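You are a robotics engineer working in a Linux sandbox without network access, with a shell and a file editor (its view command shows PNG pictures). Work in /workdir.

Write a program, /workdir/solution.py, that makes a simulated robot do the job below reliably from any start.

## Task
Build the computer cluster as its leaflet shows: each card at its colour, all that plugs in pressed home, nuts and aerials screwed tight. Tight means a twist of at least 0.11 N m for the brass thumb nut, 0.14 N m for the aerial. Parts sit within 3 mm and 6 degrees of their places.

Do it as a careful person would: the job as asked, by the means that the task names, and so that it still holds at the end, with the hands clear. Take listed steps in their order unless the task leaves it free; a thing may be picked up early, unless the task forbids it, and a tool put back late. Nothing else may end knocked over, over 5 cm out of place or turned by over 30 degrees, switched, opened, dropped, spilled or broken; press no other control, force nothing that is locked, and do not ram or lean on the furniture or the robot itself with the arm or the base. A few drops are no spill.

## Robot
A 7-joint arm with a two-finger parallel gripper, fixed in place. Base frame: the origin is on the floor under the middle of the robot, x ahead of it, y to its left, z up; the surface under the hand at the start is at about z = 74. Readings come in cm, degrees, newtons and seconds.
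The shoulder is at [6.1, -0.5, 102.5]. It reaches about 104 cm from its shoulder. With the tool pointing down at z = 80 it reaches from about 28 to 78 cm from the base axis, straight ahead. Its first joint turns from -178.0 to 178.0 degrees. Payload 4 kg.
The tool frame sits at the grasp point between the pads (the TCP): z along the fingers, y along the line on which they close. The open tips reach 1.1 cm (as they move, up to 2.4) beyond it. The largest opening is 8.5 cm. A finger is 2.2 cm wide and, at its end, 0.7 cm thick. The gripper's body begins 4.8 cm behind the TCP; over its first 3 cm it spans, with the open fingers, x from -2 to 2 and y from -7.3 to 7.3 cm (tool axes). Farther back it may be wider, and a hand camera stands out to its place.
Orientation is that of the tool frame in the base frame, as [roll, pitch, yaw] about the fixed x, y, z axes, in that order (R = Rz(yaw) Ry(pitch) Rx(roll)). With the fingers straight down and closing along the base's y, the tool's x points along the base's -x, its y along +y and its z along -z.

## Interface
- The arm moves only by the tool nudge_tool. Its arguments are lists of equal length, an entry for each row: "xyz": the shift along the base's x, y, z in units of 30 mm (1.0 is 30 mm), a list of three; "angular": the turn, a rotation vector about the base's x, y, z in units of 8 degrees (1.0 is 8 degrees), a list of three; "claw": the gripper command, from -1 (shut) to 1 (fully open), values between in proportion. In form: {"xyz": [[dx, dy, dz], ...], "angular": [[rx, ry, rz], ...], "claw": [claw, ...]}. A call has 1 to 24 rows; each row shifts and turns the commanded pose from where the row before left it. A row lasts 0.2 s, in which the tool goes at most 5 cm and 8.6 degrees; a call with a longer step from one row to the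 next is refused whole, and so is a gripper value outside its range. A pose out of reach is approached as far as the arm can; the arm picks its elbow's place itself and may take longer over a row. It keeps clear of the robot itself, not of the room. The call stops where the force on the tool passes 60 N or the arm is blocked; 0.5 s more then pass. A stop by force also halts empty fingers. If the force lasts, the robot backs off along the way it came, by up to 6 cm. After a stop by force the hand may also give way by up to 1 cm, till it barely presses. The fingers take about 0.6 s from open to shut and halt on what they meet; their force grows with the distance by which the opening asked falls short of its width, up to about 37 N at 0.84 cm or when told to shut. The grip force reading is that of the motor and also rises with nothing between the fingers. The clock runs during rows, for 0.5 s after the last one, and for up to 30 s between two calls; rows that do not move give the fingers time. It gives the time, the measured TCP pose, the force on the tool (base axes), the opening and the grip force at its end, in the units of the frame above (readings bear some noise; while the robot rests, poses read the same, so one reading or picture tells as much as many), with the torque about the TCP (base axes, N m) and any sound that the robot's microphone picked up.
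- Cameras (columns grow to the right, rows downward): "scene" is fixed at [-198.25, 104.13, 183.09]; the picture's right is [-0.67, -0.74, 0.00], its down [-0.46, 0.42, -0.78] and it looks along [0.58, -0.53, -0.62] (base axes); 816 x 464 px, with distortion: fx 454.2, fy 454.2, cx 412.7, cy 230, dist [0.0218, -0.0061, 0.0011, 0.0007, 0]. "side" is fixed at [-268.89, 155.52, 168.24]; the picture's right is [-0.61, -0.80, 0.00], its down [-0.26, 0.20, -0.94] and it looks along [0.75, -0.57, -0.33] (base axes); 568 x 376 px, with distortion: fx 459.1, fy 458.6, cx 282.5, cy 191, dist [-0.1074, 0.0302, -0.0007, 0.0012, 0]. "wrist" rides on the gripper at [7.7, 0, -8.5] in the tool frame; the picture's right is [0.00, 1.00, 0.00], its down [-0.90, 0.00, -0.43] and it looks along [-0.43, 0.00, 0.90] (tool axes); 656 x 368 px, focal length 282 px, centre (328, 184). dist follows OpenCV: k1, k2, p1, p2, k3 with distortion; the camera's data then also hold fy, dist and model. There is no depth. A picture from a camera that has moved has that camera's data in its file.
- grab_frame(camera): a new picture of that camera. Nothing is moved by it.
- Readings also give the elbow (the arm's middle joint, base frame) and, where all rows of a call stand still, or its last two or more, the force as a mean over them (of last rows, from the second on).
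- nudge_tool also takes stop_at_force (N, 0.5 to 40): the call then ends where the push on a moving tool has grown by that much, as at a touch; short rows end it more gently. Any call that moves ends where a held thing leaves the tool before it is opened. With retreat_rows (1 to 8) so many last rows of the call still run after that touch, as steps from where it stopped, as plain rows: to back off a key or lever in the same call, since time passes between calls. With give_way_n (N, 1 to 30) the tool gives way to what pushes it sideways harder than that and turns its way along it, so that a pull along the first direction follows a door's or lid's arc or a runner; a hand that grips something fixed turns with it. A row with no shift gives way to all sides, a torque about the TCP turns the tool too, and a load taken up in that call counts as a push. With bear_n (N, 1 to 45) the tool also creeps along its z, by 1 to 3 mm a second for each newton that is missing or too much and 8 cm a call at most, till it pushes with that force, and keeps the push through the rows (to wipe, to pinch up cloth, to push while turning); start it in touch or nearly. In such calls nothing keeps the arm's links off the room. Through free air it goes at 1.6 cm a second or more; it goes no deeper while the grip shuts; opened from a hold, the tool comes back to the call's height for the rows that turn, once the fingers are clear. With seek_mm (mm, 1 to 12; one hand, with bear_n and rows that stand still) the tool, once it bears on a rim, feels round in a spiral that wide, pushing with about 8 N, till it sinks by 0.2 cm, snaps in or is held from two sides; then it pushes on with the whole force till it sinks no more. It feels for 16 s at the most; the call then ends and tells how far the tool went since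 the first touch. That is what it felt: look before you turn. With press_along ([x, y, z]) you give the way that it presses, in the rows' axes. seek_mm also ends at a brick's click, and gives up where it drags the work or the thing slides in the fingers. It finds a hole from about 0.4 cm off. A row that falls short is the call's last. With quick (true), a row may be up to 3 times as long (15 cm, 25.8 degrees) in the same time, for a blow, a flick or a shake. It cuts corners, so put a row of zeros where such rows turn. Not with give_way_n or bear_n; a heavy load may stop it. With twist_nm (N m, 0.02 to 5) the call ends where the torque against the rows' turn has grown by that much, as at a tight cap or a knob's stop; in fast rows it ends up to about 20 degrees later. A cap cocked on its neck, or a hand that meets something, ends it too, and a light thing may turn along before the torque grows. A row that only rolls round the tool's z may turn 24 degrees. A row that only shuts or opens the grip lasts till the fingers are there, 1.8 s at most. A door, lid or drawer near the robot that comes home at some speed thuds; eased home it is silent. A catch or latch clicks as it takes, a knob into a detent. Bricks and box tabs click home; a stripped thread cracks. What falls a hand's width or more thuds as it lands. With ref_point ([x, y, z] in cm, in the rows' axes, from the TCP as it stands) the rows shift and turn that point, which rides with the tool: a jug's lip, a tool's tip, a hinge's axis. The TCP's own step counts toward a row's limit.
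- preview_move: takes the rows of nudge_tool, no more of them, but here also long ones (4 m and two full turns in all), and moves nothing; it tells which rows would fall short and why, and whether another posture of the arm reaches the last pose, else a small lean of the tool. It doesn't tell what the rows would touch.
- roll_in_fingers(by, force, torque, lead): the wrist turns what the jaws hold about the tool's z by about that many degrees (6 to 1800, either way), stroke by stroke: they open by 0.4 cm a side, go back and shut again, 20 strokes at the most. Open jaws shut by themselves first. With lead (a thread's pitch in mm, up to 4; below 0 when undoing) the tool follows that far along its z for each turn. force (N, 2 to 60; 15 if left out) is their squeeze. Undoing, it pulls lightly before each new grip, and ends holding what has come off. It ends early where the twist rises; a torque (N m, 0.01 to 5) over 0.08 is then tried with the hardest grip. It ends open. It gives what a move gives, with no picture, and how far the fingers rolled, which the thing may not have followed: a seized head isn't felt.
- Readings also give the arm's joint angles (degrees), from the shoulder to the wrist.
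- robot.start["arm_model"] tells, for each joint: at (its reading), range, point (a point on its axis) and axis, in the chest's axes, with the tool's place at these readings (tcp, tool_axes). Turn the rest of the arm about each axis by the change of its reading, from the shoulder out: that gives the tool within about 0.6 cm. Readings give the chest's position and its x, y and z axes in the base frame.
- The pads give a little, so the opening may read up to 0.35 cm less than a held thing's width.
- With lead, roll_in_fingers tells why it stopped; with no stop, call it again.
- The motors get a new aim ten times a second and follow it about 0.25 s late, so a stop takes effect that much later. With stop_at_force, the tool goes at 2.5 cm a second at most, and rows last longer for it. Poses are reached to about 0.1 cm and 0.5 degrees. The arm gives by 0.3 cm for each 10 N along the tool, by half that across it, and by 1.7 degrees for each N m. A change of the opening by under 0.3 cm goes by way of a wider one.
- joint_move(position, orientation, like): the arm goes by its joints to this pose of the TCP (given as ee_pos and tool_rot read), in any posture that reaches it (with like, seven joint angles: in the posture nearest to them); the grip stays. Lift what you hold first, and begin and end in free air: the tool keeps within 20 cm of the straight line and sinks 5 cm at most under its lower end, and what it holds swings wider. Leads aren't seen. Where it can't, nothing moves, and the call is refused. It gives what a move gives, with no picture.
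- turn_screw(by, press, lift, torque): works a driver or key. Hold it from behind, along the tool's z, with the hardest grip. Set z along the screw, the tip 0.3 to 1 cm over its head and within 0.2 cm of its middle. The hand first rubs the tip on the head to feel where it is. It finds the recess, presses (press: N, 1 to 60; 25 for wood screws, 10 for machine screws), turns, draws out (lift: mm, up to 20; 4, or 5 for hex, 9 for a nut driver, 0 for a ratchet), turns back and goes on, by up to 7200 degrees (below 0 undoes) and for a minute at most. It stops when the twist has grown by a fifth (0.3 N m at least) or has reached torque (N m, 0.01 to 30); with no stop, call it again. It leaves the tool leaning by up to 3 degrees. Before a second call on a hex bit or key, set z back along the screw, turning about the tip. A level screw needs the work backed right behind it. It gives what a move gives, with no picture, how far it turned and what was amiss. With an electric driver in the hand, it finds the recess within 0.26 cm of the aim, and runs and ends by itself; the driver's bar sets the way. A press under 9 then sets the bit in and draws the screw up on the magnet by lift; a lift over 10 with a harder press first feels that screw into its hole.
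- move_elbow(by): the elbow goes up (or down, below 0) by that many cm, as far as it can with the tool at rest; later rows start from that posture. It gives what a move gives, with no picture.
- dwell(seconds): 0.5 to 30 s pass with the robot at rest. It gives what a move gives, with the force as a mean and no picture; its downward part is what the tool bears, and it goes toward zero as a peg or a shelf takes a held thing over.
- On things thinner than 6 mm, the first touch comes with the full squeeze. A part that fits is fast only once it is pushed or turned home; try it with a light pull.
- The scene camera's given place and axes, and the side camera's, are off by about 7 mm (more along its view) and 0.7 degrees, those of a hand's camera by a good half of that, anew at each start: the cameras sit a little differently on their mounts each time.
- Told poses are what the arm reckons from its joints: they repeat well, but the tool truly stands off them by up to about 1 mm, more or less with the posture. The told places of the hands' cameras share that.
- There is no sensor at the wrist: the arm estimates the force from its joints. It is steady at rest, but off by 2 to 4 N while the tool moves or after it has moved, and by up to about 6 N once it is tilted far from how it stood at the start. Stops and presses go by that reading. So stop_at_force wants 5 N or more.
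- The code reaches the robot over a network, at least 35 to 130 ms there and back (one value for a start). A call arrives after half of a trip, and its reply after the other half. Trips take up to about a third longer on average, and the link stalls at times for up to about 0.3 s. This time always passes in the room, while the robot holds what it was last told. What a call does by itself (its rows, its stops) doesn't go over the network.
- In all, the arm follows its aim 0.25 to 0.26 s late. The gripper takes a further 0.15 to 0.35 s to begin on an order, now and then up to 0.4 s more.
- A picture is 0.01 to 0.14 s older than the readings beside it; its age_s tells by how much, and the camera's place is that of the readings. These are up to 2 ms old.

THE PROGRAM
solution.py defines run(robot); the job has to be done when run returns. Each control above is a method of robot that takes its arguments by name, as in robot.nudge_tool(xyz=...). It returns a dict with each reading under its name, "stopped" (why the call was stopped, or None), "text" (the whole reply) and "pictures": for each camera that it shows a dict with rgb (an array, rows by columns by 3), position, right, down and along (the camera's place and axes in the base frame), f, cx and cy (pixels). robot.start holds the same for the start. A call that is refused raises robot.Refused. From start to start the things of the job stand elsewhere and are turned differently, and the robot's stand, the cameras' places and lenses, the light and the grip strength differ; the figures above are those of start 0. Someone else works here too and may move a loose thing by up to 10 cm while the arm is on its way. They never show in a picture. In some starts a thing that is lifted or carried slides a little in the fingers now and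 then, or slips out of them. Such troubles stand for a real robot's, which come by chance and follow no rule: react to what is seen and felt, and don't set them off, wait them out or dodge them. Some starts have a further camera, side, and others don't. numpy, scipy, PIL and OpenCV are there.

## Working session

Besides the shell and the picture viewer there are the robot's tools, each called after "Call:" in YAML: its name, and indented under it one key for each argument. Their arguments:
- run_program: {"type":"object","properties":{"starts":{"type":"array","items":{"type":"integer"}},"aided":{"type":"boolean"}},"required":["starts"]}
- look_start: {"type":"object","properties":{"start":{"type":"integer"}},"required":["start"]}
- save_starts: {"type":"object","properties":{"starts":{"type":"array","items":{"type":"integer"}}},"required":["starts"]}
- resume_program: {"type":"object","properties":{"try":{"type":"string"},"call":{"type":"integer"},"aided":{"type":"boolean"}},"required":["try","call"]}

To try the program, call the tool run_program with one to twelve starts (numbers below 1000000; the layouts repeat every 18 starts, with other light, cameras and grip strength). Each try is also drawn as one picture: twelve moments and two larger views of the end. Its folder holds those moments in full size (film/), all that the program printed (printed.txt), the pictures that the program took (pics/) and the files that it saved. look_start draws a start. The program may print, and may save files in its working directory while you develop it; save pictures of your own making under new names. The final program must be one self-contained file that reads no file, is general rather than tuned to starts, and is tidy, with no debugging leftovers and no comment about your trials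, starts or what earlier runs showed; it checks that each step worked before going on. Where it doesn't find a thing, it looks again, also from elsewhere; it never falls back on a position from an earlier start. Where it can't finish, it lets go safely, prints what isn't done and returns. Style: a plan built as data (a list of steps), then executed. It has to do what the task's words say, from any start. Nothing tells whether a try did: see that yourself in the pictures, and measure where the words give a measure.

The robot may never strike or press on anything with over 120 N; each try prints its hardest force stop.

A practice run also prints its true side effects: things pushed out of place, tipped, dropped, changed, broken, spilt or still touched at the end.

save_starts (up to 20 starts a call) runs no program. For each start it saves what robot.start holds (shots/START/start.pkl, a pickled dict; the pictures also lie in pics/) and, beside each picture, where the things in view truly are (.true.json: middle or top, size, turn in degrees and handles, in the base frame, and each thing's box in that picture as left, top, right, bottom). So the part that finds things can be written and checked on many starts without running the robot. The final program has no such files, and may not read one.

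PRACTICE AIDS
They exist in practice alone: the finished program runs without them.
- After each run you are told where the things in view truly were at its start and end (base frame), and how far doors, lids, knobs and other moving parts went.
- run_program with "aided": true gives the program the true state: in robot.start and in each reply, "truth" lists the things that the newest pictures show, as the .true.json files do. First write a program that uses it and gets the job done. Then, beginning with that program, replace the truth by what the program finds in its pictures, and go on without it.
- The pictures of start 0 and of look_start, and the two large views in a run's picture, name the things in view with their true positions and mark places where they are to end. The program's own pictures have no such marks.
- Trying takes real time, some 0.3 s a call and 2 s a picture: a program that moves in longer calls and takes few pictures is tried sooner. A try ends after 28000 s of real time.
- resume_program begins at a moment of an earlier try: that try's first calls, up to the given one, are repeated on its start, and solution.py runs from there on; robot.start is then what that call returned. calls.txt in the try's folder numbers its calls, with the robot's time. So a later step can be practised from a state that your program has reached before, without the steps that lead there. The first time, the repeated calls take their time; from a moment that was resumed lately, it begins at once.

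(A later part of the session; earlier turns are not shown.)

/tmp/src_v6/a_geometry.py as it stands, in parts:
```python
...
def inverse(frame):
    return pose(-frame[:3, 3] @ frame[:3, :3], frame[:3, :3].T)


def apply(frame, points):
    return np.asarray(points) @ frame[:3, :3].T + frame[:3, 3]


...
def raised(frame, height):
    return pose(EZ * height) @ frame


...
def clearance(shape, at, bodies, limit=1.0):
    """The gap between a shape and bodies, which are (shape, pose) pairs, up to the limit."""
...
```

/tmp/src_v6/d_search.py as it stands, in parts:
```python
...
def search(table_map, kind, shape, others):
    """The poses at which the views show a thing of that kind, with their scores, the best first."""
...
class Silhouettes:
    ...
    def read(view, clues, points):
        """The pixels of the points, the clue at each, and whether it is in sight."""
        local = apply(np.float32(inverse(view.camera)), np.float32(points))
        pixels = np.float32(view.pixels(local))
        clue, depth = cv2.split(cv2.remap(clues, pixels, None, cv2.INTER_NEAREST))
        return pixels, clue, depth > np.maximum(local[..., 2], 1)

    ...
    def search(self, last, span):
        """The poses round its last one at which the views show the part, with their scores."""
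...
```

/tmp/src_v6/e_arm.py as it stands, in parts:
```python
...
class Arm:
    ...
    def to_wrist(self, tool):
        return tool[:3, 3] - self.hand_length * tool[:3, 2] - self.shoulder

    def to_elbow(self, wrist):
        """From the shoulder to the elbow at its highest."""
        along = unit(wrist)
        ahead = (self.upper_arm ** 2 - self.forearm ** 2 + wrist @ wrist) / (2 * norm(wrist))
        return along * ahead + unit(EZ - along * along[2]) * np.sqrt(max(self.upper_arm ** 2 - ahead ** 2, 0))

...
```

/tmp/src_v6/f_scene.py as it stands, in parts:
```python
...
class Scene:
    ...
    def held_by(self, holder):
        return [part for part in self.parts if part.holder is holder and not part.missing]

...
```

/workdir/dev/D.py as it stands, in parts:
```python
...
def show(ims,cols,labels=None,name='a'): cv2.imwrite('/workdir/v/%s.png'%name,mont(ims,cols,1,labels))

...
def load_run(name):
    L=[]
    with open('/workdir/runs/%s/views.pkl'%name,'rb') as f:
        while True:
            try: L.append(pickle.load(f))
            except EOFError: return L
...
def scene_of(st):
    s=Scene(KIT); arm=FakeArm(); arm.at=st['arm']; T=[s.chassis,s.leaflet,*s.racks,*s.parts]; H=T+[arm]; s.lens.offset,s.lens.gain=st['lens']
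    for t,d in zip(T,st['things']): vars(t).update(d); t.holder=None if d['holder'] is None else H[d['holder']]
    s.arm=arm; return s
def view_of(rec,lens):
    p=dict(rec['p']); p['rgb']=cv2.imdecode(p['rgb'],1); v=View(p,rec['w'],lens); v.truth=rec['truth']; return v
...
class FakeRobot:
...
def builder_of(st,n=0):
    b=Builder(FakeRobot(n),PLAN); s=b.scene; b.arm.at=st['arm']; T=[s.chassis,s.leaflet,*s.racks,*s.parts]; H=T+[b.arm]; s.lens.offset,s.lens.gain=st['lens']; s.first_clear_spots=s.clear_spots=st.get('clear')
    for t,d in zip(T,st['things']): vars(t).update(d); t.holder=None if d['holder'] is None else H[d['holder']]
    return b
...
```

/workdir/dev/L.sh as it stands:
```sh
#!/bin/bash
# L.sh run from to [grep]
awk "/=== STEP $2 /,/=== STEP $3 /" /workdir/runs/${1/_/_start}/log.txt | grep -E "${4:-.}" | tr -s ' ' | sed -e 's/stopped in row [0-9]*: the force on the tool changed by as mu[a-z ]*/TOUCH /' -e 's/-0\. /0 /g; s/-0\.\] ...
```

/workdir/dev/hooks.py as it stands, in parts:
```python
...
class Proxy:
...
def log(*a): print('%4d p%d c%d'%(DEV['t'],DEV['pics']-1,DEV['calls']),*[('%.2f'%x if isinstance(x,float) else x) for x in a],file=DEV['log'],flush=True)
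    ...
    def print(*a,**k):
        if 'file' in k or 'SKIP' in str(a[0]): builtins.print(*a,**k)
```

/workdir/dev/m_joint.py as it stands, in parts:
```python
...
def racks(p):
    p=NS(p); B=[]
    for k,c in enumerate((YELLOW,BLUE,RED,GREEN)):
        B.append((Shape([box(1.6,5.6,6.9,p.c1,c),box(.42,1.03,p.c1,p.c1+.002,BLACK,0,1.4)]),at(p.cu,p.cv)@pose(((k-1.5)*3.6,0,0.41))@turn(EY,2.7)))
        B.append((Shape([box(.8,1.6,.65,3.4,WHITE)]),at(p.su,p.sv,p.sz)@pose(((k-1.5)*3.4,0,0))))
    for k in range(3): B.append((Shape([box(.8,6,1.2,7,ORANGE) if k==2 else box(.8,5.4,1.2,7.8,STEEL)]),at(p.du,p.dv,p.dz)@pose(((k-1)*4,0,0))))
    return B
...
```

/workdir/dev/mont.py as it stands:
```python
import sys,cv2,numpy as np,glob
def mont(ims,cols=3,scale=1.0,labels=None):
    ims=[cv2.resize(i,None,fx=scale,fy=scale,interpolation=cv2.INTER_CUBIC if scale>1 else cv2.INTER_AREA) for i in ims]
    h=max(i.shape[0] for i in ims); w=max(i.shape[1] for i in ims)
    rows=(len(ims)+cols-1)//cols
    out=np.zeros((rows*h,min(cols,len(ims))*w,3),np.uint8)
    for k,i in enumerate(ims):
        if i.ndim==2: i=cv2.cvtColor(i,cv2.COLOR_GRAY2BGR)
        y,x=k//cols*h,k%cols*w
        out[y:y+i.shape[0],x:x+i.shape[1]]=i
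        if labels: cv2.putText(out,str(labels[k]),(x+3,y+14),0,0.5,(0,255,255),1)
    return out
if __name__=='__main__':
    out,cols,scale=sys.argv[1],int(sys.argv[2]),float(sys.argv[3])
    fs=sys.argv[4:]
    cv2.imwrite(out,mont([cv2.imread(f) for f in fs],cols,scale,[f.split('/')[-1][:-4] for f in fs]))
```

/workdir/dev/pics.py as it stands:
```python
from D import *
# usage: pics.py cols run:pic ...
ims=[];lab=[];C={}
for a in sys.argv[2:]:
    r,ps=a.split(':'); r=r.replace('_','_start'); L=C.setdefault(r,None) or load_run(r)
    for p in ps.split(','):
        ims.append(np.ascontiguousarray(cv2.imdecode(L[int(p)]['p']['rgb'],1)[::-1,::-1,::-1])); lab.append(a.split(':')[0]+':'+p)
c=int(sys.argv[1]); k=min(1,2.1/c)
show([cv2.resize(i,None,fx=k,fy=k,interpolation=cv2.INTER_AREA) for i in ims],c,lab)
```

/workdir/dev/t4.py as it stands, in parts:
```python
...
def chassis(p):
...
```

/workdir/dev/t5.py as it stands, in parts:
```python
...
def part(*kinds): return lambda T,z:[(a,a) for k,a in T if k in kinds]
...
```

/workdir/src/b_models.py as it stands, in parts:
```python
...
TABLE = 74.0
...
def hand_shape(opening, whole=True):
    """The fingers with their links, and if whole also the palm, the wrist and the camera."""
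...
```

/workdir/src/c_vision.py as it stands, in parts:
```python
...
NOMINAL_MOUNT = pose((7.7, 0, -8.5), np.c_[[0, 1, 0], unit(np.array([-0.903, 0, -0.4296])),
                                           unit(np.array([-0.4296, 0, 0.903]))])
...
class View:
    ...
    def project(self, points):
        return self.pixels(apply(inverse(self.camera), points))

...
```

View /workdir/v/a.png

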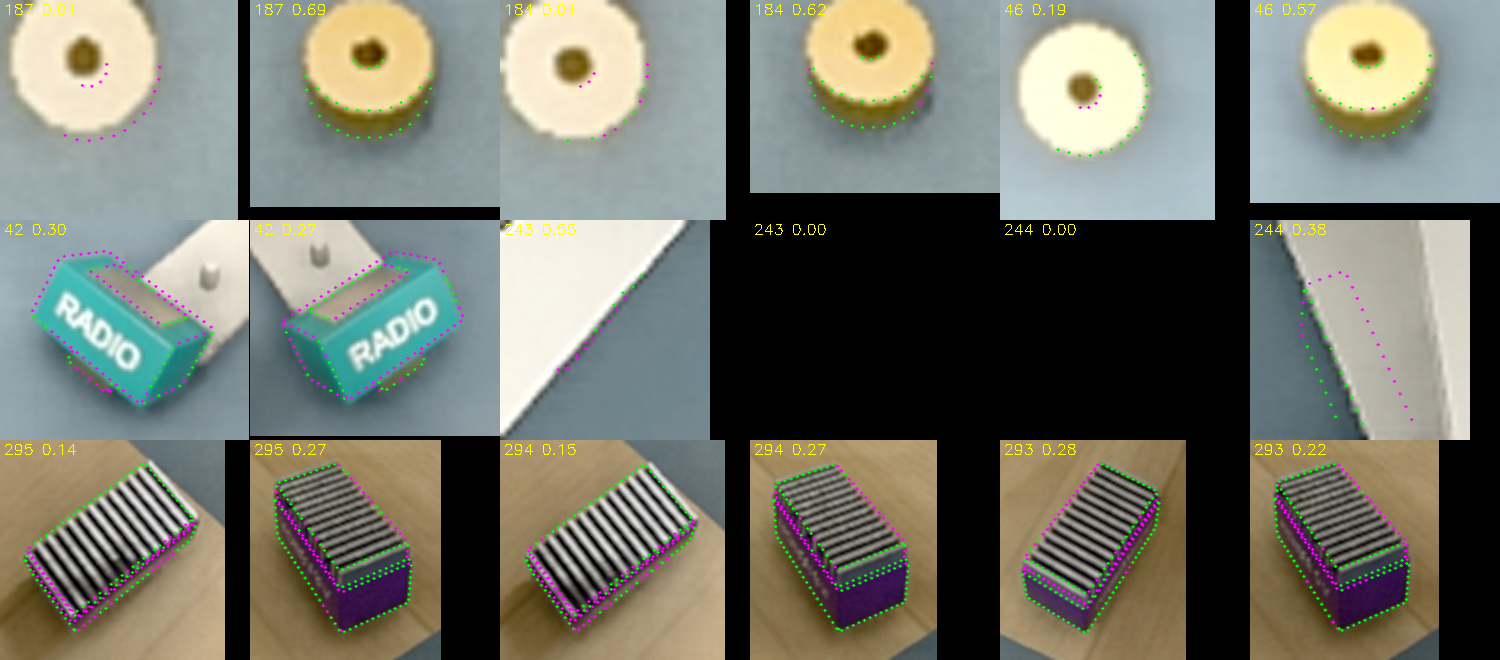

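```bash
cd /workdir/dev; cat > u27.py <<'E'
from D import *
for r,p in (('018_start115',49),('018_start114',64)):
    L=load_run(r); st=L[p]['state']; b=builder_of(st,int(r[-3:])); a=b.arm; s=b.scene; t=raised(a.at,-3.3 if p==49 else -0.5)
    w=a.to_wrist(t); e=a.to_elbow(w); C=inverse(s.chassis.at); print(r,'lens',a.upper_arm,a.forearm,a.hand_length)
    print(' tcp',apply(C,t[:3,3]),'x',t[:3,0]@C[:3,:3].T,'cam',apply(C@t,NOMINAL_MOUNT[:3,3]),'wrist',apply(C,a.shoulder+w),'elbow',apply(C,a.shoulder+e),'shoulder',apply(C,a.shoulder), 'world wrist',a.shoulder+w, (a.shoulder+w-s.racks[0].middle/2-s.racks[1].middle/2)@np.c_[U,V])
    for th in [s.chassis,s.leaflet,*s.racks,*s.parts]:
        g=clearance(hand_shape(6.8),t,[(th.kind.shape,th.at)],4)
        if g<4: print('  ',th.kind.name,g)
    print('  low',[round(apply(t,x.corners)[:,2].min()-TABLE,1) for x in hand_shape(6.8).solids[-4:]])
m=FakeRobot(0).start['arm_model']; print(np.array(m['point']),m['tcp'],m['range'])
E
python u27.py; python pics.py 2 018_115:49 018_114:64; python - <<'E'
import cv2
a=cv2.imread('/workdir/v/a.png'); b=cv2.imread('/workdir/start0/pics/000_scene.png'); c=cv2.imread('/workdir/start0/pics/000_side.png'); print(a.shape,b.shape,c.shape)
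E
ls ../runs/018_start115/film | head -30
```

```text
018_start115 lens 42.08408368968012 31.443209123751988 30.950021001608388
 tcp [ -9.316 -14.269   9.575] x [ 0.502 -0.008  0.865] cam [-12.798 -14.346  20.503] wrist [-36.078 -14.339  25.122] elbow [-21.598 -30.793  47.668] shoulder [  3.161 -58.841  28.397] world wrist [ 9.703 59.234 99.207] [-36.064 -21.842]
   power module 2.4322094932300162
  low [np.float64(10.3), np.float64(10.2), np.float64(16.3), np.float64(11.4)]
018_start114 lens 42.07809168676735 31.43884539864656 30.950040387695775
 tcp [ 35.767 -33.561  12.568] x [ 0.903 -0.117 -0.413] cam [ 46.168 -35.178  17.121] wrist [ 48.321 -36.183  40.736] elbow [ 17.823 -40.747  46.855] shoulder [-19.56  -46.336  28.366] world wrist [ 71.754 -19.751 114.739] [ 58.68  -23.641]
  low [np.float64(16.0), np.float64(18.0), np.float64(15.0), np.float64(21.4)]
[[  6.     0.   -12.84]
 [  6.14  -0.52   0.  ]
 [  6.84  -0.99  21.03]
 [  7.08  -0.29  42.07]
 [ 25.04  10.3   41.76]
 [ 34.32  15.41  41.6 ]
 [ 34.3   15.43  24.85]] [34.3, 15.43, 10.65] [[-175.0, 175.0], [-126.0, 126.0], [-175.0, 175.0], [2.0, 145.0], [-175.0, 175.0], [-117.0, 117.0], [-175.0, 175.0]]
(368, 1312, 3) (464, 816, 3) (376, 568, 3)
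00_0s.png
01_75s.png
02_120s.png
03_195s.png
04_290s.png
05_457s.png
06_647s.png
07_965s.png
08_1147s.png
09_1427s.png
10_1668s.png
11_1967s.png
```

View /workdir/v/a.png

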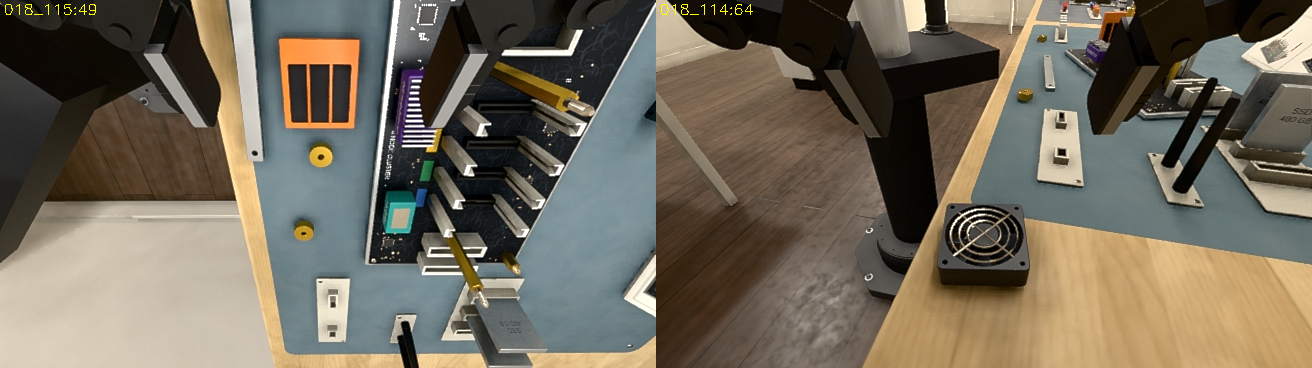

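```bash
cd /workdir/dev; P="plan|!|SETBACK|inspect|DROP|gripped|seek|confirm"; ./L.sh 018_117 11 12 "$P|follow thumb|held|before" | cut -c1-150| head -24; echo; ./L.sh 018_113 10 11 "$P" | cut -c1-150 | head -16; echo; ./L.sh 018_117 8 9 "$P" | cut -c1-150 | head -24
```

```text
1937 p290 inspect thumb nut .72 at [34.97 12.99 74.63] [0. 0 1.] d [0. 0 0] [0 0 2.7] [.72 .72]
1937 p290 plan thumb nut cost .63 w2.2 grip [0. 0 .29] lean0 roll7 open4.0 c0.00 | lean0 roll86 open4.0 c0.00 goal [28. 44.74]
1939 p291 follow thumb nut .73 d [-.02 0 0.] [0 0. .3] 
1946 p291 gripped thumb nut 2.20 2.20
1953 p293 held thumb nut .41 d [-.06 -.02 .32] [0. -1.2 0] 
1954 p294 held thumb nut .38 d [-.03 0 0] [0. -.6 0] 
1956 p294 before thumb nut [0. 0 1.28] 
1958 p294 seek thumb nut [0. -.03 .02] TOUCH - - F [.1, .0, 1.3] w 2.20 j7 72.40 
1962 p295 confirm thumb nut .00 d [0. 0. .03] [0 0. 0] 
1967 p297 confirm thumb nut .01 d [0 0 -.16] [0. 0. 0] 
1967 p297 SETBACK thumb nut it is not in its place
1974 p300 inspect thumb nut .75 at [21.19 44.18 75.79] [-.04 .04 -1.] d [0 0. 0] [0. 0 -.9] [.01 .01 .75 .66]
1974 p300 plan thumb nut cost 9.03 w2.2 grip [0 -.16 .21] lean57 roll-64 open4.0 c3.50 | lean33 roll-41 open4.0 c2.60 [.97 -.26 0.] [52.59 47.1]
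2010 p301 follow thumb nut .51 d [-.09 .01 0.] [0. 0 .7] 
2018 p301 gripped thumb nut 2.20 1.80
2038 p304 inspect thumb nut .61 at [21.38 44.39 75.7] [-.02 .01 -1.] d [.01 0. 0] [0. 0 -2.8] [.57 .52 .61 .54]
2038 p304 SETBACK thumb nut the fingers did not close on it as they should
2038 p304 plan thumb nut cost 9.53 w2.2 grip [0 -.16 .21] lean59 roll-61 open4.0 c4.00 | lean33 roll-41 open4.0 c2.60 [.97 -.26 0.] [52.59 47.1]
2073 p305 follow thumb nut .49 d [-.09 .04 0.] [0. 0 .3] 
2080 p305 gripped thumb nut 2.20 .00
2099 p308 inspect thumb nut .66 at [22.12 45.24 75.62] [-.03 .01 -1.] d [0 0 0.] [0 0 -2.4] [.19 .14 .66 .57]
2099 p308 SETBACK thumb nut the fingers did not close on it as they should
2099 p308 plan thumb nut cost 1.58 w2.2 grip [0. .39 1.03] lean2 roll-13 open4.0 c0.83 - -
2136 p309 follow thumb nut .72 d [-.06 .05 0.] [0 0. 1.1] 

1920 p335 inspect locking bar .70 at [45.72 15.06 74.38] [0. 0. 1.] d [0 0 -.01] [0. 0. 0] ERR [.02 .16 -.02] yaw-0 tilt0/0 [.7 .69]
1920 p335 plan locking bar cost 1.88 w1.5 grip [0. 0 .14] lean0 roll-57 open3.3 c0.04 | lean0 roll-79 open3.3 c0.66 goal [54.61 32.3]
1933 p336 gripped locking bar 1.49 1.48
1938 p337 DROPPED [51.6, 26.55, 89.38]
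1938 p337 SETBACK locking bar DROPPED
1979 p346 inspect locking bar .64 at [48.72 20.4 74.71] [0. 1. 0] d [-.01 0 -.02] [0 0 0] ERR [.02 .1 .01] yaw0 tilt90/90 [.63 .64]
1979 p346 plan locking bar ROUGH cost .71 w0.9 grip [-.47 -.27 .42] lean4 roll-62 open2.7 c0.11 - -
1996 p347 gripped locking bar .92 .81
2021 p351 inspect locking bar .70 at [44.71 23.18 75.33] [-.07 1. -.06] d [0. .03 0] [0 0. 0] ERR [-.09 .08 -.07] yaw-0 tilt94/89 [.65 .6 .7 .59]
2021 p351 plan locking bar ROUGH cost .69 w0.8 grip [.15 -.78 .38] lean11 roll-3 open2.6 c0.27 - -
2041 p352 gripped locking bar .84 .81
2065 p356 inspect locking bar .67 at [44.99 23.22 75.29] [-.07 -1. .06] d [.08 .06 0.] [0. 0 0] ERR [.49 .32 -.11] yaw-1 tilt86/89 [.33 .56 .67 .58]
2065 p356 plan locking bar ROUGH cost .59 w1.1 grip [.46 .84 .31] lean3 roll-6 open2.9 c0.03 - -
2083 p357 gripped locking bar 1.14 .81
2107 p361 inspect locking bar .71 at [44.65 22.9 75.33] [.07 .99 .08] d [0 .02 0] [0 0. 0.] ERR [-.05 0 -.07] yaw0 tilt86/89 [.23 .59 .71 .59]
2107 p361 plan locking bar ROUGH cost .68 w0.8 grip [-.95 -.79 .36] lean5 roll-1 open2.6 c0.06 - -

 876 p131 plan green card cost 2.42 w1.6 grip [0. 0 7.4] lean3 roll-26 open3.4 c0.07 | lean0 roll-8 open2.1 c1.63 goal [35.63 39.16]
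 885 p132 gripped green card 1.60 1.61
 888 p133 DROPPED [30.77, 48.0, 96.76]
 888 p133 SETBACK green card DROPPED
 930 p142 inspect green card .58 at [36.97 50.08 76.13] [-.94 -.04 -.33] d [0 0. 0] [0 0. 0.] ERR [-.13 -.12 .03] yaw0 tilt109/109 [.56 .5 .58 .5]
 930 p142 plan green card cost 2.32 w5.6 grip [.14 0. 8.6] lean11 roll-21 open7.4 c0.15 - -
 953 p143 gripped green card 5.60 5.61
 968 p146 ! nudge_tool pop [49.64, 22.39, 76.35] [-.5, -.1, 5.7] 5.61
 983 p149 inspect green card .57 at [47.13 24.64 74.88] [-1. 0 -.04] d [0. 0. 0.] [0 0 0] ERR [-.07 -.06 -.02] yaw2 tilt92/93 [.48 .57]
 983 p149 plan green card cost 2.72 w5.6 grip [0. 0. 7.65] lean2 roll110 open7.4 c0.17 - -
1004 p150 gripped green card 5.60 6.01
1019 p153 inspect green card .57 at [47.17 24.61 74.95] [-1. 0 -.06] d [0. 0. 0.] [0 0. 0] ERR [-.13 -.09 .05] yaw2 tilt93/93 [.54 .57]
1019 p153 SETBACK green card the fingers did not close on it as they should
1019 p153 plan green card cost 2.73 w5.6 grip [0. 0. 7.65] lean3 roll111 open7.4 c0.17 - -
1041 p154 gripped green card 5.60 5.61
1067 p158 inspect green card .56 at [50.84 25.75 75.26] [-.99 0. -.13] d [0. 0 0] [0 0 0] ERR [-.16 -.05 -.04] yaw-2 tilt98/98 [.26 .49 .56 .49]
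1067 p158 plan green card cost 2.93 w5.6 grip [.14 0. 8.6] lean22 roll-0 open6.4 c0.76 - -
1090 p159 gripped green card 5.60 5.61
1116 p165 inspect green card .60 at [48.99 23.89 74.89] [-1. 0 -.04] d [0. 0. 0] [0 0 0] ERR [-.11 -.11 -.01] yaw0 tilt92/93 [.5 .6]
1116 p165 plan green card cost 3.42 w5.6 grip [.14 0. 8.6] lean28 roll-25 open7.4 c1.25 - -
1140 p166 gripped green card 5.60 5.61
1164 p172 inspect green card .60 at [48.96 23.89 74.9] [-1. 0 -.04] d [0. 0 0] [0 0 0] ERR [-.14 -.11 0] yaw3 tilt92/93 [.49 .6]
1164 p172 plan green card cost 3.34 w5.6 grip [.14 0. 8.6] lean28 roll-24 open7.4 c1.17 - -
1188 p173 gripped green card 5.60 5.61
```

```bash
cd /workdir/dev; ./L.sh 018_117 11 12 "imprint|follow chassis" | head -5; python pics.py 3 018_117:292,293,294,295,300,149 018_113:346,351,356; python - <<'E'
import cv2
a=cv2.imread('/workdir/v/a.png'); cv2.imwrite('/workdir/v/a.png',cv2.resize(a,None,fx=.85,fy=.85,interpolation=cv2.INTER_AREA))
E
```

```text
1953 p293 imprint [.32 -1.2 0.] .57 .07 .57
1953 p293 follow chassis .71 d [-.01 0. 0.] [0. 0. -.1] ERR [-.19 -.09 -.02] yaw-0 tilt0/0
1954 p294 imprint [.32 -1.8 0.] .57 .57 .56
1954 p294 follow chassis .71 d [.05 -.01 0.] [0. 0. 0.] ERR [-.14 -.1 -.02] yaw0 tilt0/0
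1962 p295 follow chassis .71 d [-.03 .01 0.] [0. 0 0] ERR [-.18 -.09 -.01] yaw-0 tilt0/0
```

View /workdir/v/a.png

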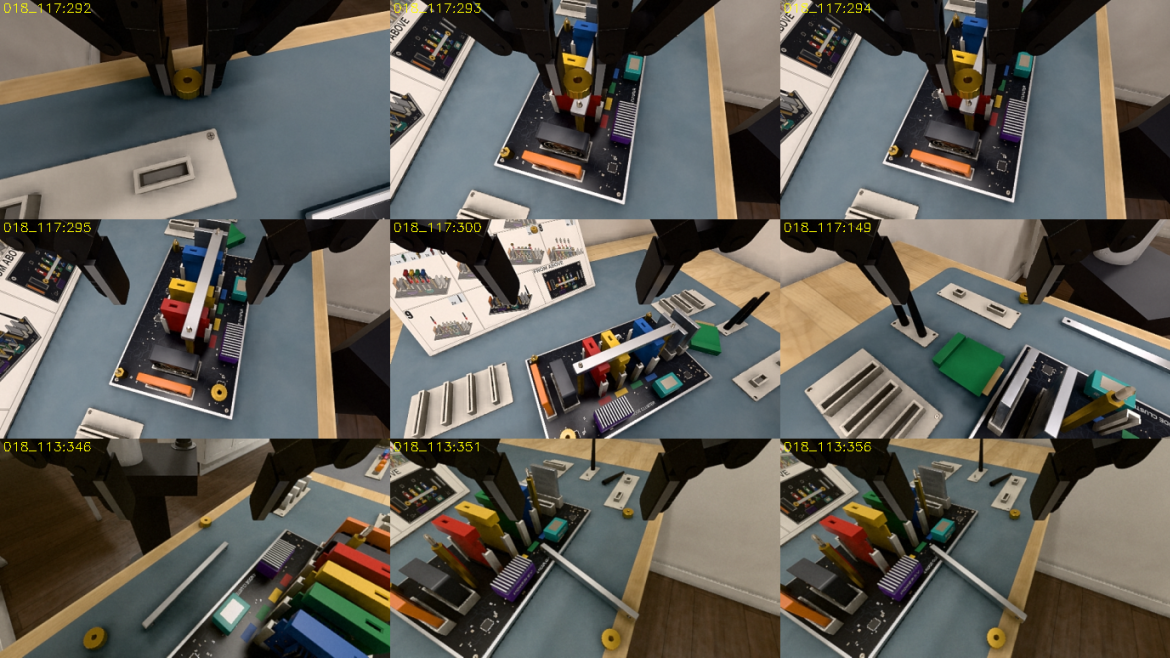

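```bash
cd /workdir/dev; echo "nut z: $(grep -h "seek thumb nut" ../runs/01[5-8]*/log.txt | sed 's/.*nut \[//; s/\].*//' | awk '{print $3}' | sort -n | tr '\n' ' ' | sed 's/0\././g')"; echo "aerial z: $(grep -h "seek aerial" ../runs/01[5-8]*/log.txt | sed 's/.*aerial \[//; s/\].*//' | awk '{print $3}' | sort -n | tr '\n' ' '| sed 's/0\././g')"; P="plan|!|SETBACK|inspect|DROP|gripped|seek|confirm"; ./L.sh 018_114 16 17 "$P|follow boot" | cut -c1-140| head -22; echo; ./L.sh 018_111 14 15 "$P|held|imprint" | cut -c1-150 | head -12; echo; ./L.sh 018_116 13 14 "$P|follow boot" | cut -c1-140 | head -14
```

```text
nut z: -.21 -.2 -.16 -.15 -.13 -.11 -.1 -.1 -.1 -.1 -.09 -.06 -.05 -.03 -.02 -.02 -.02 -.02 -.01 -. .01 .01 .01 .02 .02 .05 .05 .05 .05 .07 .07 .09 .11 .14 .15 .17 .18 .2 .21 .25 .25 .31 .38 .4 
aerial z: -.24 -.24 -.13 -.11 -.07 -.07 -.06 -.05 -.04 -.04 -.03 -.02 -.02 -.01 -.01 -.01 -. . . .01 .02 .02 .03 .03 .04 .05 .06 .06 .07 .08 .08 .09 .09 .09 .15 .17 .22 .22 .23 .43 .51 .63 .64 .69 .76 1.16 1.27 1.37 
1994 p314 plan boot stick cost .99 w0.8 grip [0. 0 1.82] lean0 roll-37 open2.6 c0.02 | lean0 roll27 open2.0 c0.25 goal [48.54 32.54]
1999 p315 follow boot stick .61 d [-.01 .01 0.] [0 -.2 .1] ERR [-.02 -.06 0.] yaw-0 tilt0/0
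2006 p315 gripped boot stick .77 .79
2009 p316 DROPPED [32.23, 37.69, 92.77]
2009 p316 SETBACK boot stick DROPPED
2057 p325 inspect boot stick .69 at [21.88 41.4 74.39] [-1. 0 0.] d [0. 0. 0.] [0 0 0.] ERR [-.02 -.1 -.01] yaw-9 tilt90/90 [.69 .69]
2057 p325 plan boot stick cost 8.61 w1.5 grip [.68 0. 1.52] lean60 roll74 open2.0 c3.85 | lean30 roll37 open3.3 c0.75 [0 0. 1.] [10.14 46.38
2065 p326 follow boot stick .72 d [.09 .05 0.] [0 0 -.2] ERR [.07 -.06 -.01] yaw-9 tilt90/90
2073 p326 gripped boot stick 1.53 1.58
2093 p329 seek boot stick [-.03 .04 .67] TOUCH - - F [-1.5, 2.1, .2] w 1.58 j7 13.70 ERR [.15 -.13 -.03] yaw-0 tilt0/1
2098 p329 seek boot stick [-.26 .3 .02] it sank and bears again, or is held from t - [-.22, .3, -.68] F [-2.6, 1.5, .0] w 1.58 j7 14.00 ERR 
2100 p329 plan boot stick cost .99 w0.8 grip [0. 0 1.82] lean0 roll-40 open2.6 c0.02 | lean0 roll27 open2.0 c0.25 goal [48.54 32.54]
2108 p330 follow boot stick .15 d [.01 0 0.] [0 .3 0.] ERR [1.97 -1.96 1.5] yaw-0 tilt0/102
2112 p332 follow boot stick .14 d [-.08 -.01 0] [0. -1.9 -.1] ERR [2.09 -2.07 1.5] yaw-0 tilt2/102
2151 p341 inspect boot stick .65 at [8.13 48.22 74.68] [.98 -.07 -.19] d [0 0 0.] [0 0. -.1] ERR [-.07 -.08 -.02] yaw-20 tilt101/102 [.6 .56
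2151 p341 SETBACK boot stick it was not where it had been seen
2151 p341 plan boot stick cost 3.71 w1.5 grip [0. 0. 2.02] lean11 roll43 open3.3 c0.71 | lean0 roll112 open3.3 c0.17 [-1. 0. 0.] [25.72 44.5
2164 p342 follow boot stick .68 d [.06 .02 0.] [0. 0. .4] ERR [-.02 -.07 -.02] yaw-20 tilt101/102
2172 p342 gripped boot stick 1.53 1.58
2199 p348 inspect boot stick .70 at [23.92 44.45 74.39] [-1. 0. 0.] d [0 0. 0.] [0 0. 0] ERR [.02 -.05 -.01] yaw45 tilt90/90 [.7]
2199 p348 plan boot stick cost 7.85 w1.5 grip [.68 0. 1.52] lean60 roll-104 open3.3 c3.08 | lean30 roll37 open3.3 c0.75 [0 0. 1.] [10.18 46.
2208 p349 follow boot stick .71 d [-.01 -.06 0.] [0. 0. -.4] ERR [.01 -.11 -.01] yaw43 tilt90/90

1292 p206 plan boot stick cost .98 w0.8 grip [0. 0 1.82] lean0 roll-41 open2.6 c0.02 | lean0 roll-10 open2.0 c0.24 goal [41.46 49.59]
1303 p207 gripped boot stick .77 .80
1308 p209 imprint [.28 -9. 0.] .47 .23 .47
1308 p209 held boot stick .05 d [-.66 0. .22] [0 -9. 0] ERR [-.32 -.28 -.31] yaw0 tilt10/1
1311 p210 imprint [.2 -9.6 0.] .35 .35 .42
1311 p210 held boot stick .03 d [-.04 0 -.09] [0. -.6 0] ERR [-.39 -.27 -.25] yaw-0 tilt1/9
1315 p210 seek boot stick [.03 0 .45] TOUCH - - F [.0, .7, 1.3] w .80 j7 -10.70 ERR [-.29 -.29 -.26] yaw-0 tilt0/9
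1332 p210 seek boot stick [.1 -.08 .39] - [.07, -.05, -.02] F [-2.4, .3, 8.6] w .80 j7 -11.30 ERR [-.32 -.27 -.32] yaw0 tilt1/9
1334 p210 seek boot stick [.28 .08 .4] - - F [-3.9, -1.9, 21.9] w .80 j7 -11.10 ERR [-.36 -.33 -.31] yaw-0 tilt0/10
1340 p211 confirm boot stick .09 d [-.01 0 .02] [0. -.3 .1] ERR [.67 -.18 .21] yaw-90 tilt0/71
1345 p213 confirm boot stick .12 d [0. 0. .06] [0. .1 0.] ERR [.68 -.19 .26] yaw90 tilt0/71
1345 p213 SETBACK boot stick it is not in its place

1672 p254 plan boot stick cost .90 w0.8 grip [0. 0 1.57] lean1 roll-41 open2.0 c0.16 | lean0 roll-9 open2.6 c0.07 goal [35.95 41.18]
1676 p255 follow boot stick .52 d [-.03 0 0] [0. -.3 0] ERR [-.01 .04 -.01] yaw0 tilt0/0
1676 p255 follow boot stick .13 d [-.11 -.01 0.] [0. -1.1 0] ERR [-2.19 2.34 -.01] yaw1 tilt1/0
1676 p255 follow boot stick .17 d [.09 .01 0.] [0 .7 0.] ERR [2.27 -2.24 -.01] yaw0 tilt0/0
1680 p257 follow boot stick .17 d [-.05 0 0] [0 -1.1 0.] ERR [2.42 -2.37 -.01] yaw0 tilt2/0
1705 p265 inspect boot stick .55 at [10.13 41.82 74.39] [-1. 0. 0] d [0 0 0.] [0 0. -.1] ERR [.03 .02 -.01] yaw-43 tilt90/90 [.55 .46 .55 .4
1705 p265 SETBACK boot stick it was not where it had been seen
1705 p265 plan boot stick cost 3.70 w1.5 grip [0. 0. 2.07] lean15 roll87 open2.3 c0.89 - -
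1712 p266 follow boot stick .64 d [.05 0 0.] [0 0 0] ERR [.08 .02 -.01] yaw-36 tilt90/90
1720 p266 gripped boot stick 1.53 1.61
1722 p267 DROPPED [9.17, 41.8, 88.26]
1765 p276 inspect boot stick .67 at [11.71 41.38 74.38] [-1. 0. 0] d [0 0 0] [0. 0. 0.] ERR [.01 -.02 -.02] yaw70 tilt90/90 [.67 .57 .67 .57
1765 p276 plan boot stick ROUGH cost 3.72 w2.9 grip [-.12 -.19 1.95] lean1 roll-41 open4.7 c0.52 - -
1783 p277 follow boot stick .61 d [.04 .01 0.] [0 0. 0.] ERR [.06 0 -.02] yaw73 tilt90/90
```

```bash
cd /workdir/dev; grep -h -B4 "pressed" ../runs/01[5-8]*/log.txt | grep -E "(seek|pressed) (boot|power|radio|drive|[a-z]* card)" | tr -s ' ' | cut -c1-130 | tail -22; python - <<'E'
import glob,re
import numpy as np
for f in sorted(glob.glob('/workdir/runs/01[6-8]*/log.txt')):
    L=open(f).read().splitlines()
    for i,l in enumerate(L):
        if ' imprint [' in l and 'imprinted' in ''.join(L[i-2:i]):
            s=np.array(l.split('[')[1].split(']')[0].split(),float); pl=[x for x in L[:i] if ' plan ' in x][-1]; lean=int(re.search(r'lean(\d+)',pl)[1])
            if (abs(s[0])>.17 or abs(s[1])>2.5) and lean<20: print(f[14:17],f[23:26],re.sub(r'\b0\.(\d)',r'.\1',' '.join((l.split()[1:2]+l.split()[4:]+L[i+1].split(' d [')[0].split()[4:]+L[i+1].partition('ERR')[2].split()))))
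E
```

```text
1175 p181 c639 pressed drive -0.01 None [-5.1, -4.3, 20.0]
 533 p82 c272 seek drive [-0.19 0.03 0.79] None None F [-5.3, -5.1, 19.4] w 5.40 j7 49.30 ERR [-0.05 -0.12 0.06] yaw-0 tilt4/7
 550 p83 c282 pressed drive -0.04 None [-5.2, -3.9, 20.5]
 888 p138 c466 seek green card [ 0.29 -0.18 0.04] stopped in row 22: the force on the tool changed by as much None None F [2.7, 1.
 890 p138 c467 seek green card [ 0.31 -0.06 -0.01] None None F [-1.0, -5.9, 29.1] w 5.59 j7 108.70 ERR [-0.21 0.21 0.17] yaw-0 til
 908 p139 c478 pressed green card -0.11 None [-7.1, -8.0, 30.8]
1840 p297 c962 seek boot stick [0.02 0.06 0.1 ] stopped in row 8: the force on the tool changed by as much a None None F [2.8, -3.
1842 p297 c963 seek boot stick [0.13 0.21 0.08] None None F [0.6, -6.0, 20.9] w 0.80 j7 -15.20 ERR [ 0.18 0.05 -0.67] yaw-0 tilt2/
1860 p298 c973 pressed boot stick 0.68 None [0.2, -2.7, 21.0]
1149 p202 c566 seek yellow card [ 0.14 0.33 -0.47] None None F [-4.6, -6.6, 30.9] w 1.64 j7 -15.50 ERR [ 0.35 -0.76 -0.26] yaw0 ti
1173 p205 c580 pressed yellow card -0.53 None [-9.0, -6.2, 29.7]
 736 p120 c388 seek drive [ 0.1 0.11 -0.01] None None F [-5.6, -4.7, 19.0] w 0.79 j7 -7.60 ERR [ 0.2 0.12 -0.06] yaw0 tilt1/3
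 754 p121 c398 pressed drive -0.06 None [-7.0, -1.6, 19.8]
 936 p135 c448 seek red card [0.01 0.07 0.75] stopped in row 20: the force on the tool changed by as much None None F [-0.3, 1.7, 
 938 p135 c449 seek red card [ 0.14 -0.06 0.46] None None F [-2.6, -2.2, 32.2] w 5.60 j7 96.90 ERR [ 0.11 -0.06 0.06] yaw-0 tilt2/
 958 p136 c460 pressed red card -0.04 snap [-6.5, -5.5, 29.5]
 856 p141 c429 seek red card [-0.06 0.09 0.22] stopped in row 22: the force on the tool changed by as much None None F [-0.5, -1.0
 858 p141 c430 seek red card [0.04 0.1 0.17] None None F [-5.0, -2.9, 28.7] w 5.61 j7 -110.70 ERR [ 0.51 -0.52 0.46] yaw0 tilt0/11
 878 p142 c441 pressed red card -0.52 None [-5.6, -7.1, 29.9]
 764 p115 c387 seek drive [0.3 0.19 0.76] it sank and bears again, or is held from t None [-0.01, 0.19, -0.51] F [-0.4, 1.2, -1.0]
 766 p115 c388 seek drive [0.3 0.19 0.61] None None F [-5.0, -2.9, 18.6] w 0.81 j7 8.70 ERR [-0.22 -0.31 -0.43] yaw0 tilt2/10
 780 p116 c398 pressed drive -0.03 snap [-7.2, -1.3, 20.0]
016 24/ p67 [.24 3. 1. ] .54465526 .21015036 .54481053 blue card .36 [.05 .27 .17] yaw0 tilt3/1
016 24/ p86 [-.2 1.2 2. ] .5528201 .103709236 .55843914 thumb nut .65
016 24/ p93 [-.12 2.7 2. ] .61234665 .35630953 .6200848 thumb nut .57
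016 24/ p98 [.12 8.4 2. ] .58465177 .3603742 .5850055 boot stick .33 [ .02 .06 -.15] yaw-0 tilt8/0
016 29/ p37 [.28 4.2 0. ] .3777182 .031190656 .3777182 fan .29 [ .13 -.01 .04] yaw0 tilt4/4
016 29/ p81 [.2 .6 0. ] .5482578 .1885906 .55422807 thumb nut .59
016 29/ p102 [ .12 -2.7 2. ] .6657359 .38965032 .6720358 boot stick .21 [-0. -.1 -.17] yaw0 tilt3/1
016 29/ p117 [.24 1.5 0. ] .2977611 -.010349512 .2977611 aerial .53
```

```bash
cd /workdir/dev; cat crop.py; python crop.py 3 018_111:208,209,210:14 2>&1 | tail -1
```

```text
from D import *
# crop.py cols run:pics:part[:statepic]  plain crops round a part
ims=[];lab=[];C={}
cols=int(sys.argv[1])
for a in sys.argv[2:]:
    f=a.split(':'); r=f[0].replace('_','_start')
    if r not in C: C[r]=load_run(r)
    for p in f[1].split(','):
        rec=C[r][int(p)]; s=scene_of(C[r][int(f[3])]['state'] if len(f)>3 else rec['state']); v=view_of(rec,s.lens); part=s.parts[int(f[2])]
        px=v.project(apply(part.at,part.kind.shape.corners).reshape(-1,3)); lo=np.maximum(px.min(0)-12,0).astype(int); hi=(px.max(0)+12).astype(int)
        c=v.rgb[lo[1]:hi[1],lo[0]:hi[0]][::-1,::-1,::-1]; k=min(1300//cols/c.shape[1],330/c.shape[0]); ims.append(cv2.resize(c,None,fx=k,fy=k,interpolation=cv2.INTER_CUBIC)); lab.append(f[0]+':'+p)
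show(ims,cols,lab)
```

```bash
cd /workdir/dev; cat > u28.py <<'E'
import glob,re,sys
import numpy as np
n=0
for f in sorted(glob.glob('/workdir/runs/%s*/log.txt'%sys.argv[1])):
    L=open(f).read().splitlines(); first=False
    for i,l in enumerate(L):
        if ' gripped ' in l: first=True
        if ' plan ' in l and 'lean' in l: lean=int(re.search(r'lean(\d+)',l)[1]); goal='goal' in l
        if ' imprint [' in l and first and lean<20 and goal:
            first=False; n+=1
            s=np.array(l.split('[')[1].split(']')[0].split(),float)
            if (abs(s[0])>.15 or abs(s[1])>2.5): print(f[14:17],f[23:26],re.sub(r'(\.\d\d)\d+',r'\1',re.sub(r'\b0\.(\d)',r'.\1',' '.join((l.split()[1:2]+l.split()[4:]+L[i+1].split(' d [')[0].split()[4:]+L[i+1].partition('ERR')[2].split())))))
print(n)
E
python u28.py "01[78]"
```

```text
017 100 p250 [ .16 -1.5 0. ] .55 .37 .55 locking bar .72 [ .01 -.01 -.2 ] yaw0 tilt2/0
017 102 p93 [.08 2.7 1. ] .57 .33 .57 fan .36 [-.04 .08 -.02] yaw-0 tilt3/177
017 102 p157 [.28 .6 2. ] .66 -.00 .66 blue card .45 [-.05 -.12 .07] yaw-0 tilt1/1
017 103 p209 [-.08 -4.5 2. ] .62 .40 .62 boot stick .12 [-.06 -.17 -.07] yaw-0 tilt4/1
017 104 p305 [-.2 .3 0. ] .58 .30 .58 thumb nut .63
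017 104 p333 [-.16 2.1 2. ] .60 .31 .60 thumb nut .56
017 105 p50 [ .2 -1.2 2. ] .61 .18 .61 radio module .37 [ .1 .01 -.13] yaw-0 tilt2/0
017 105 p192 [ .36 -1.5 1. ] .53 -.00 .53 red card .36 [-.09 .02 .08] yaw-1 tilt2/1
017 106 p34 [.6 0. 0. ] .53 .05 .53 radio module .50 [-.02 .04 -.14] yaw0 tilt1/0
017 107 p131 [ .52 -.6 0. ] .43 .08 .43 green card .48 [-.06 -.02 -.08] yaw0 tilt1/0
017 108 p41 [-.28 2.1 2. ] .56 -.09 .57 radio module .48 [-.14 .05 .37] yaw0 tilt2/0
018 109 p50 [-.16 .9 2. ] .78 .27 .78 power module .32 [ .06 -.11 .14] yaw-0 tilt1/1
018 109 p117 [-.2 -.3 2. ] .38 .17 .38 fan .20 [ .05 -.08 .21] yaw0 tilt1/90
018 109 p127 [.48 .6 1. ] .48 .11 .48 drive .37 [-.19 -.14 -.11] yaw0 tilt0/2
018 109 p132 [.04 3.9 1. ] .59 .21 .59 red card .45 [.14 .15 .16] yaw0 tilt4/4
018 109 p202 [-.24 3. 2. ] .40 .16 .40 thumb nut .47
018 109 p220 [-.16 2.1 2. ] .55 .29 .55 thumb nut .35
018 110 p55 [ .24 -2.4 2. ] .59 .16 .59 radio module .59 [ .12 0. -.27] yaw-0 tilt3/1
018 110 p122 [ .24 -1.8 0. ] .41 .20 .41 locking bar .70 [ .12 .09 -.25] yaw0 tilt2/0
018 111 p18 [ .16 -.9 1. ] .83 .49 .83 power module .54 [ .02 -.01 -.13] yaw-0 tilt1/1
018 111 p209 [ .28 -9. 0. ] .47 .23 .47 boot stick .05 [-.32 -.28 -.31] yaw0 tilt10/1
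018 112 p18 [ .4 -.6 2. ] .61 .20 .61 power module .25 [ .04 -0. -.05] yaw0 tilt1/0
018 113 p37 [ .28 -1.2 1. ] .68 .06 .68 radio module .58 [ .13 -.14 -.25] yaw-0 tilt1/0
018 115 p204 [-.08 3.9 2. ] .55 .36 .55 thumb nut .56
018 115 p231 [-.12 4.2 0. ] .58 .38 .58 boot stick .15 [.1 .23 .03] yaw0 tilt4/0
018 115 p272 [-.12 3.9 0. ] .59 .33 .59 boot stick .15 [.13 .22 .01] yaw0 tilt4/1
018 115 p291 [-.16 -.9 1. ] .45 .17 .45 aerial .51
018 115 p296 [-.2 -.9 1. ] .43 .05 .43 aerial .63
018 117 p29 [ .2 -1.5 2. ] .81 .47 .81 power module .34 [ .16 -.08 -.28] yaw1 tilt2/1
018 117 p36 [ .28 -1.8 2. ] .60 .00 .60 radio module .25 [ .15 -.2 -.23] yaw-1 tilt2/1
018 117 p62 [ .24 -1.2 1. ] .57 .05 .58 radio module .21 [ .23 -.19 -.24] yaw1 tilt1/0
018 117 p293 [ .32 -1.2 0. ] .57 .07 .57 thumb nut .41
018 117 p362 [ .16 -3.6 2. ] .55 .23 .55 thumb nut .47
306
```

View /workdir/v/a.png

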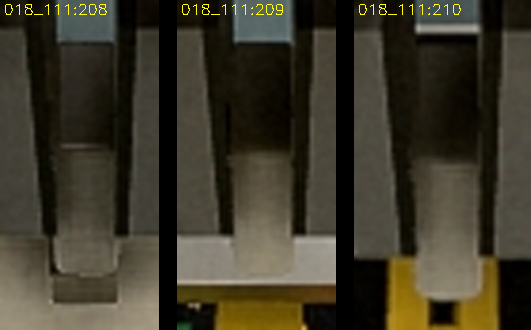

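```bash
cd /workdir/dev; cat > pair.py <<'E'
from D import *
ims=[];lab=[];C={}
for a in sys.argv[1:]:
    r,p=a.split(':'); r=r.replace('_','_start'); p=int(p)
    if r not in C: C={r:load_run(r)}
    s=scene_of(C[r][p-1]['state']); part=s.held_by(s.arm)[0]; v=view_of(C[r][p-1],s.lens)
    px=v.project(apply(part.at,part.kind.shape.corners).reshape(-1,3)); c=((px.min(0)+px.max(0))/2).astype(int); h=max(45,int(np.ptp(px[:,1])/2+8))
    row=[cv2.resize(view_of(C[r][q],s.lens).rgb[max(c[1]-h,0):c[1]+h,c[0]-40:c[0]+40][::-1,::-1,::-1],None,fx=150/h,fy=150/h,interpolation=cv2.INTER_CUBIC) for q in (p-1,p)]
    ims.append((255*(np.hstack(row)/255.)**.6).astype(np.uint8)); lab.append(a)
show(ims,3,lab)
E
python pair.py 018_117:293 018_117:36 018_117:62 018_115:296 018_115:231 018_109:117 018_109:202 018_110:55 018_112:18
```

```text
(no output)
```

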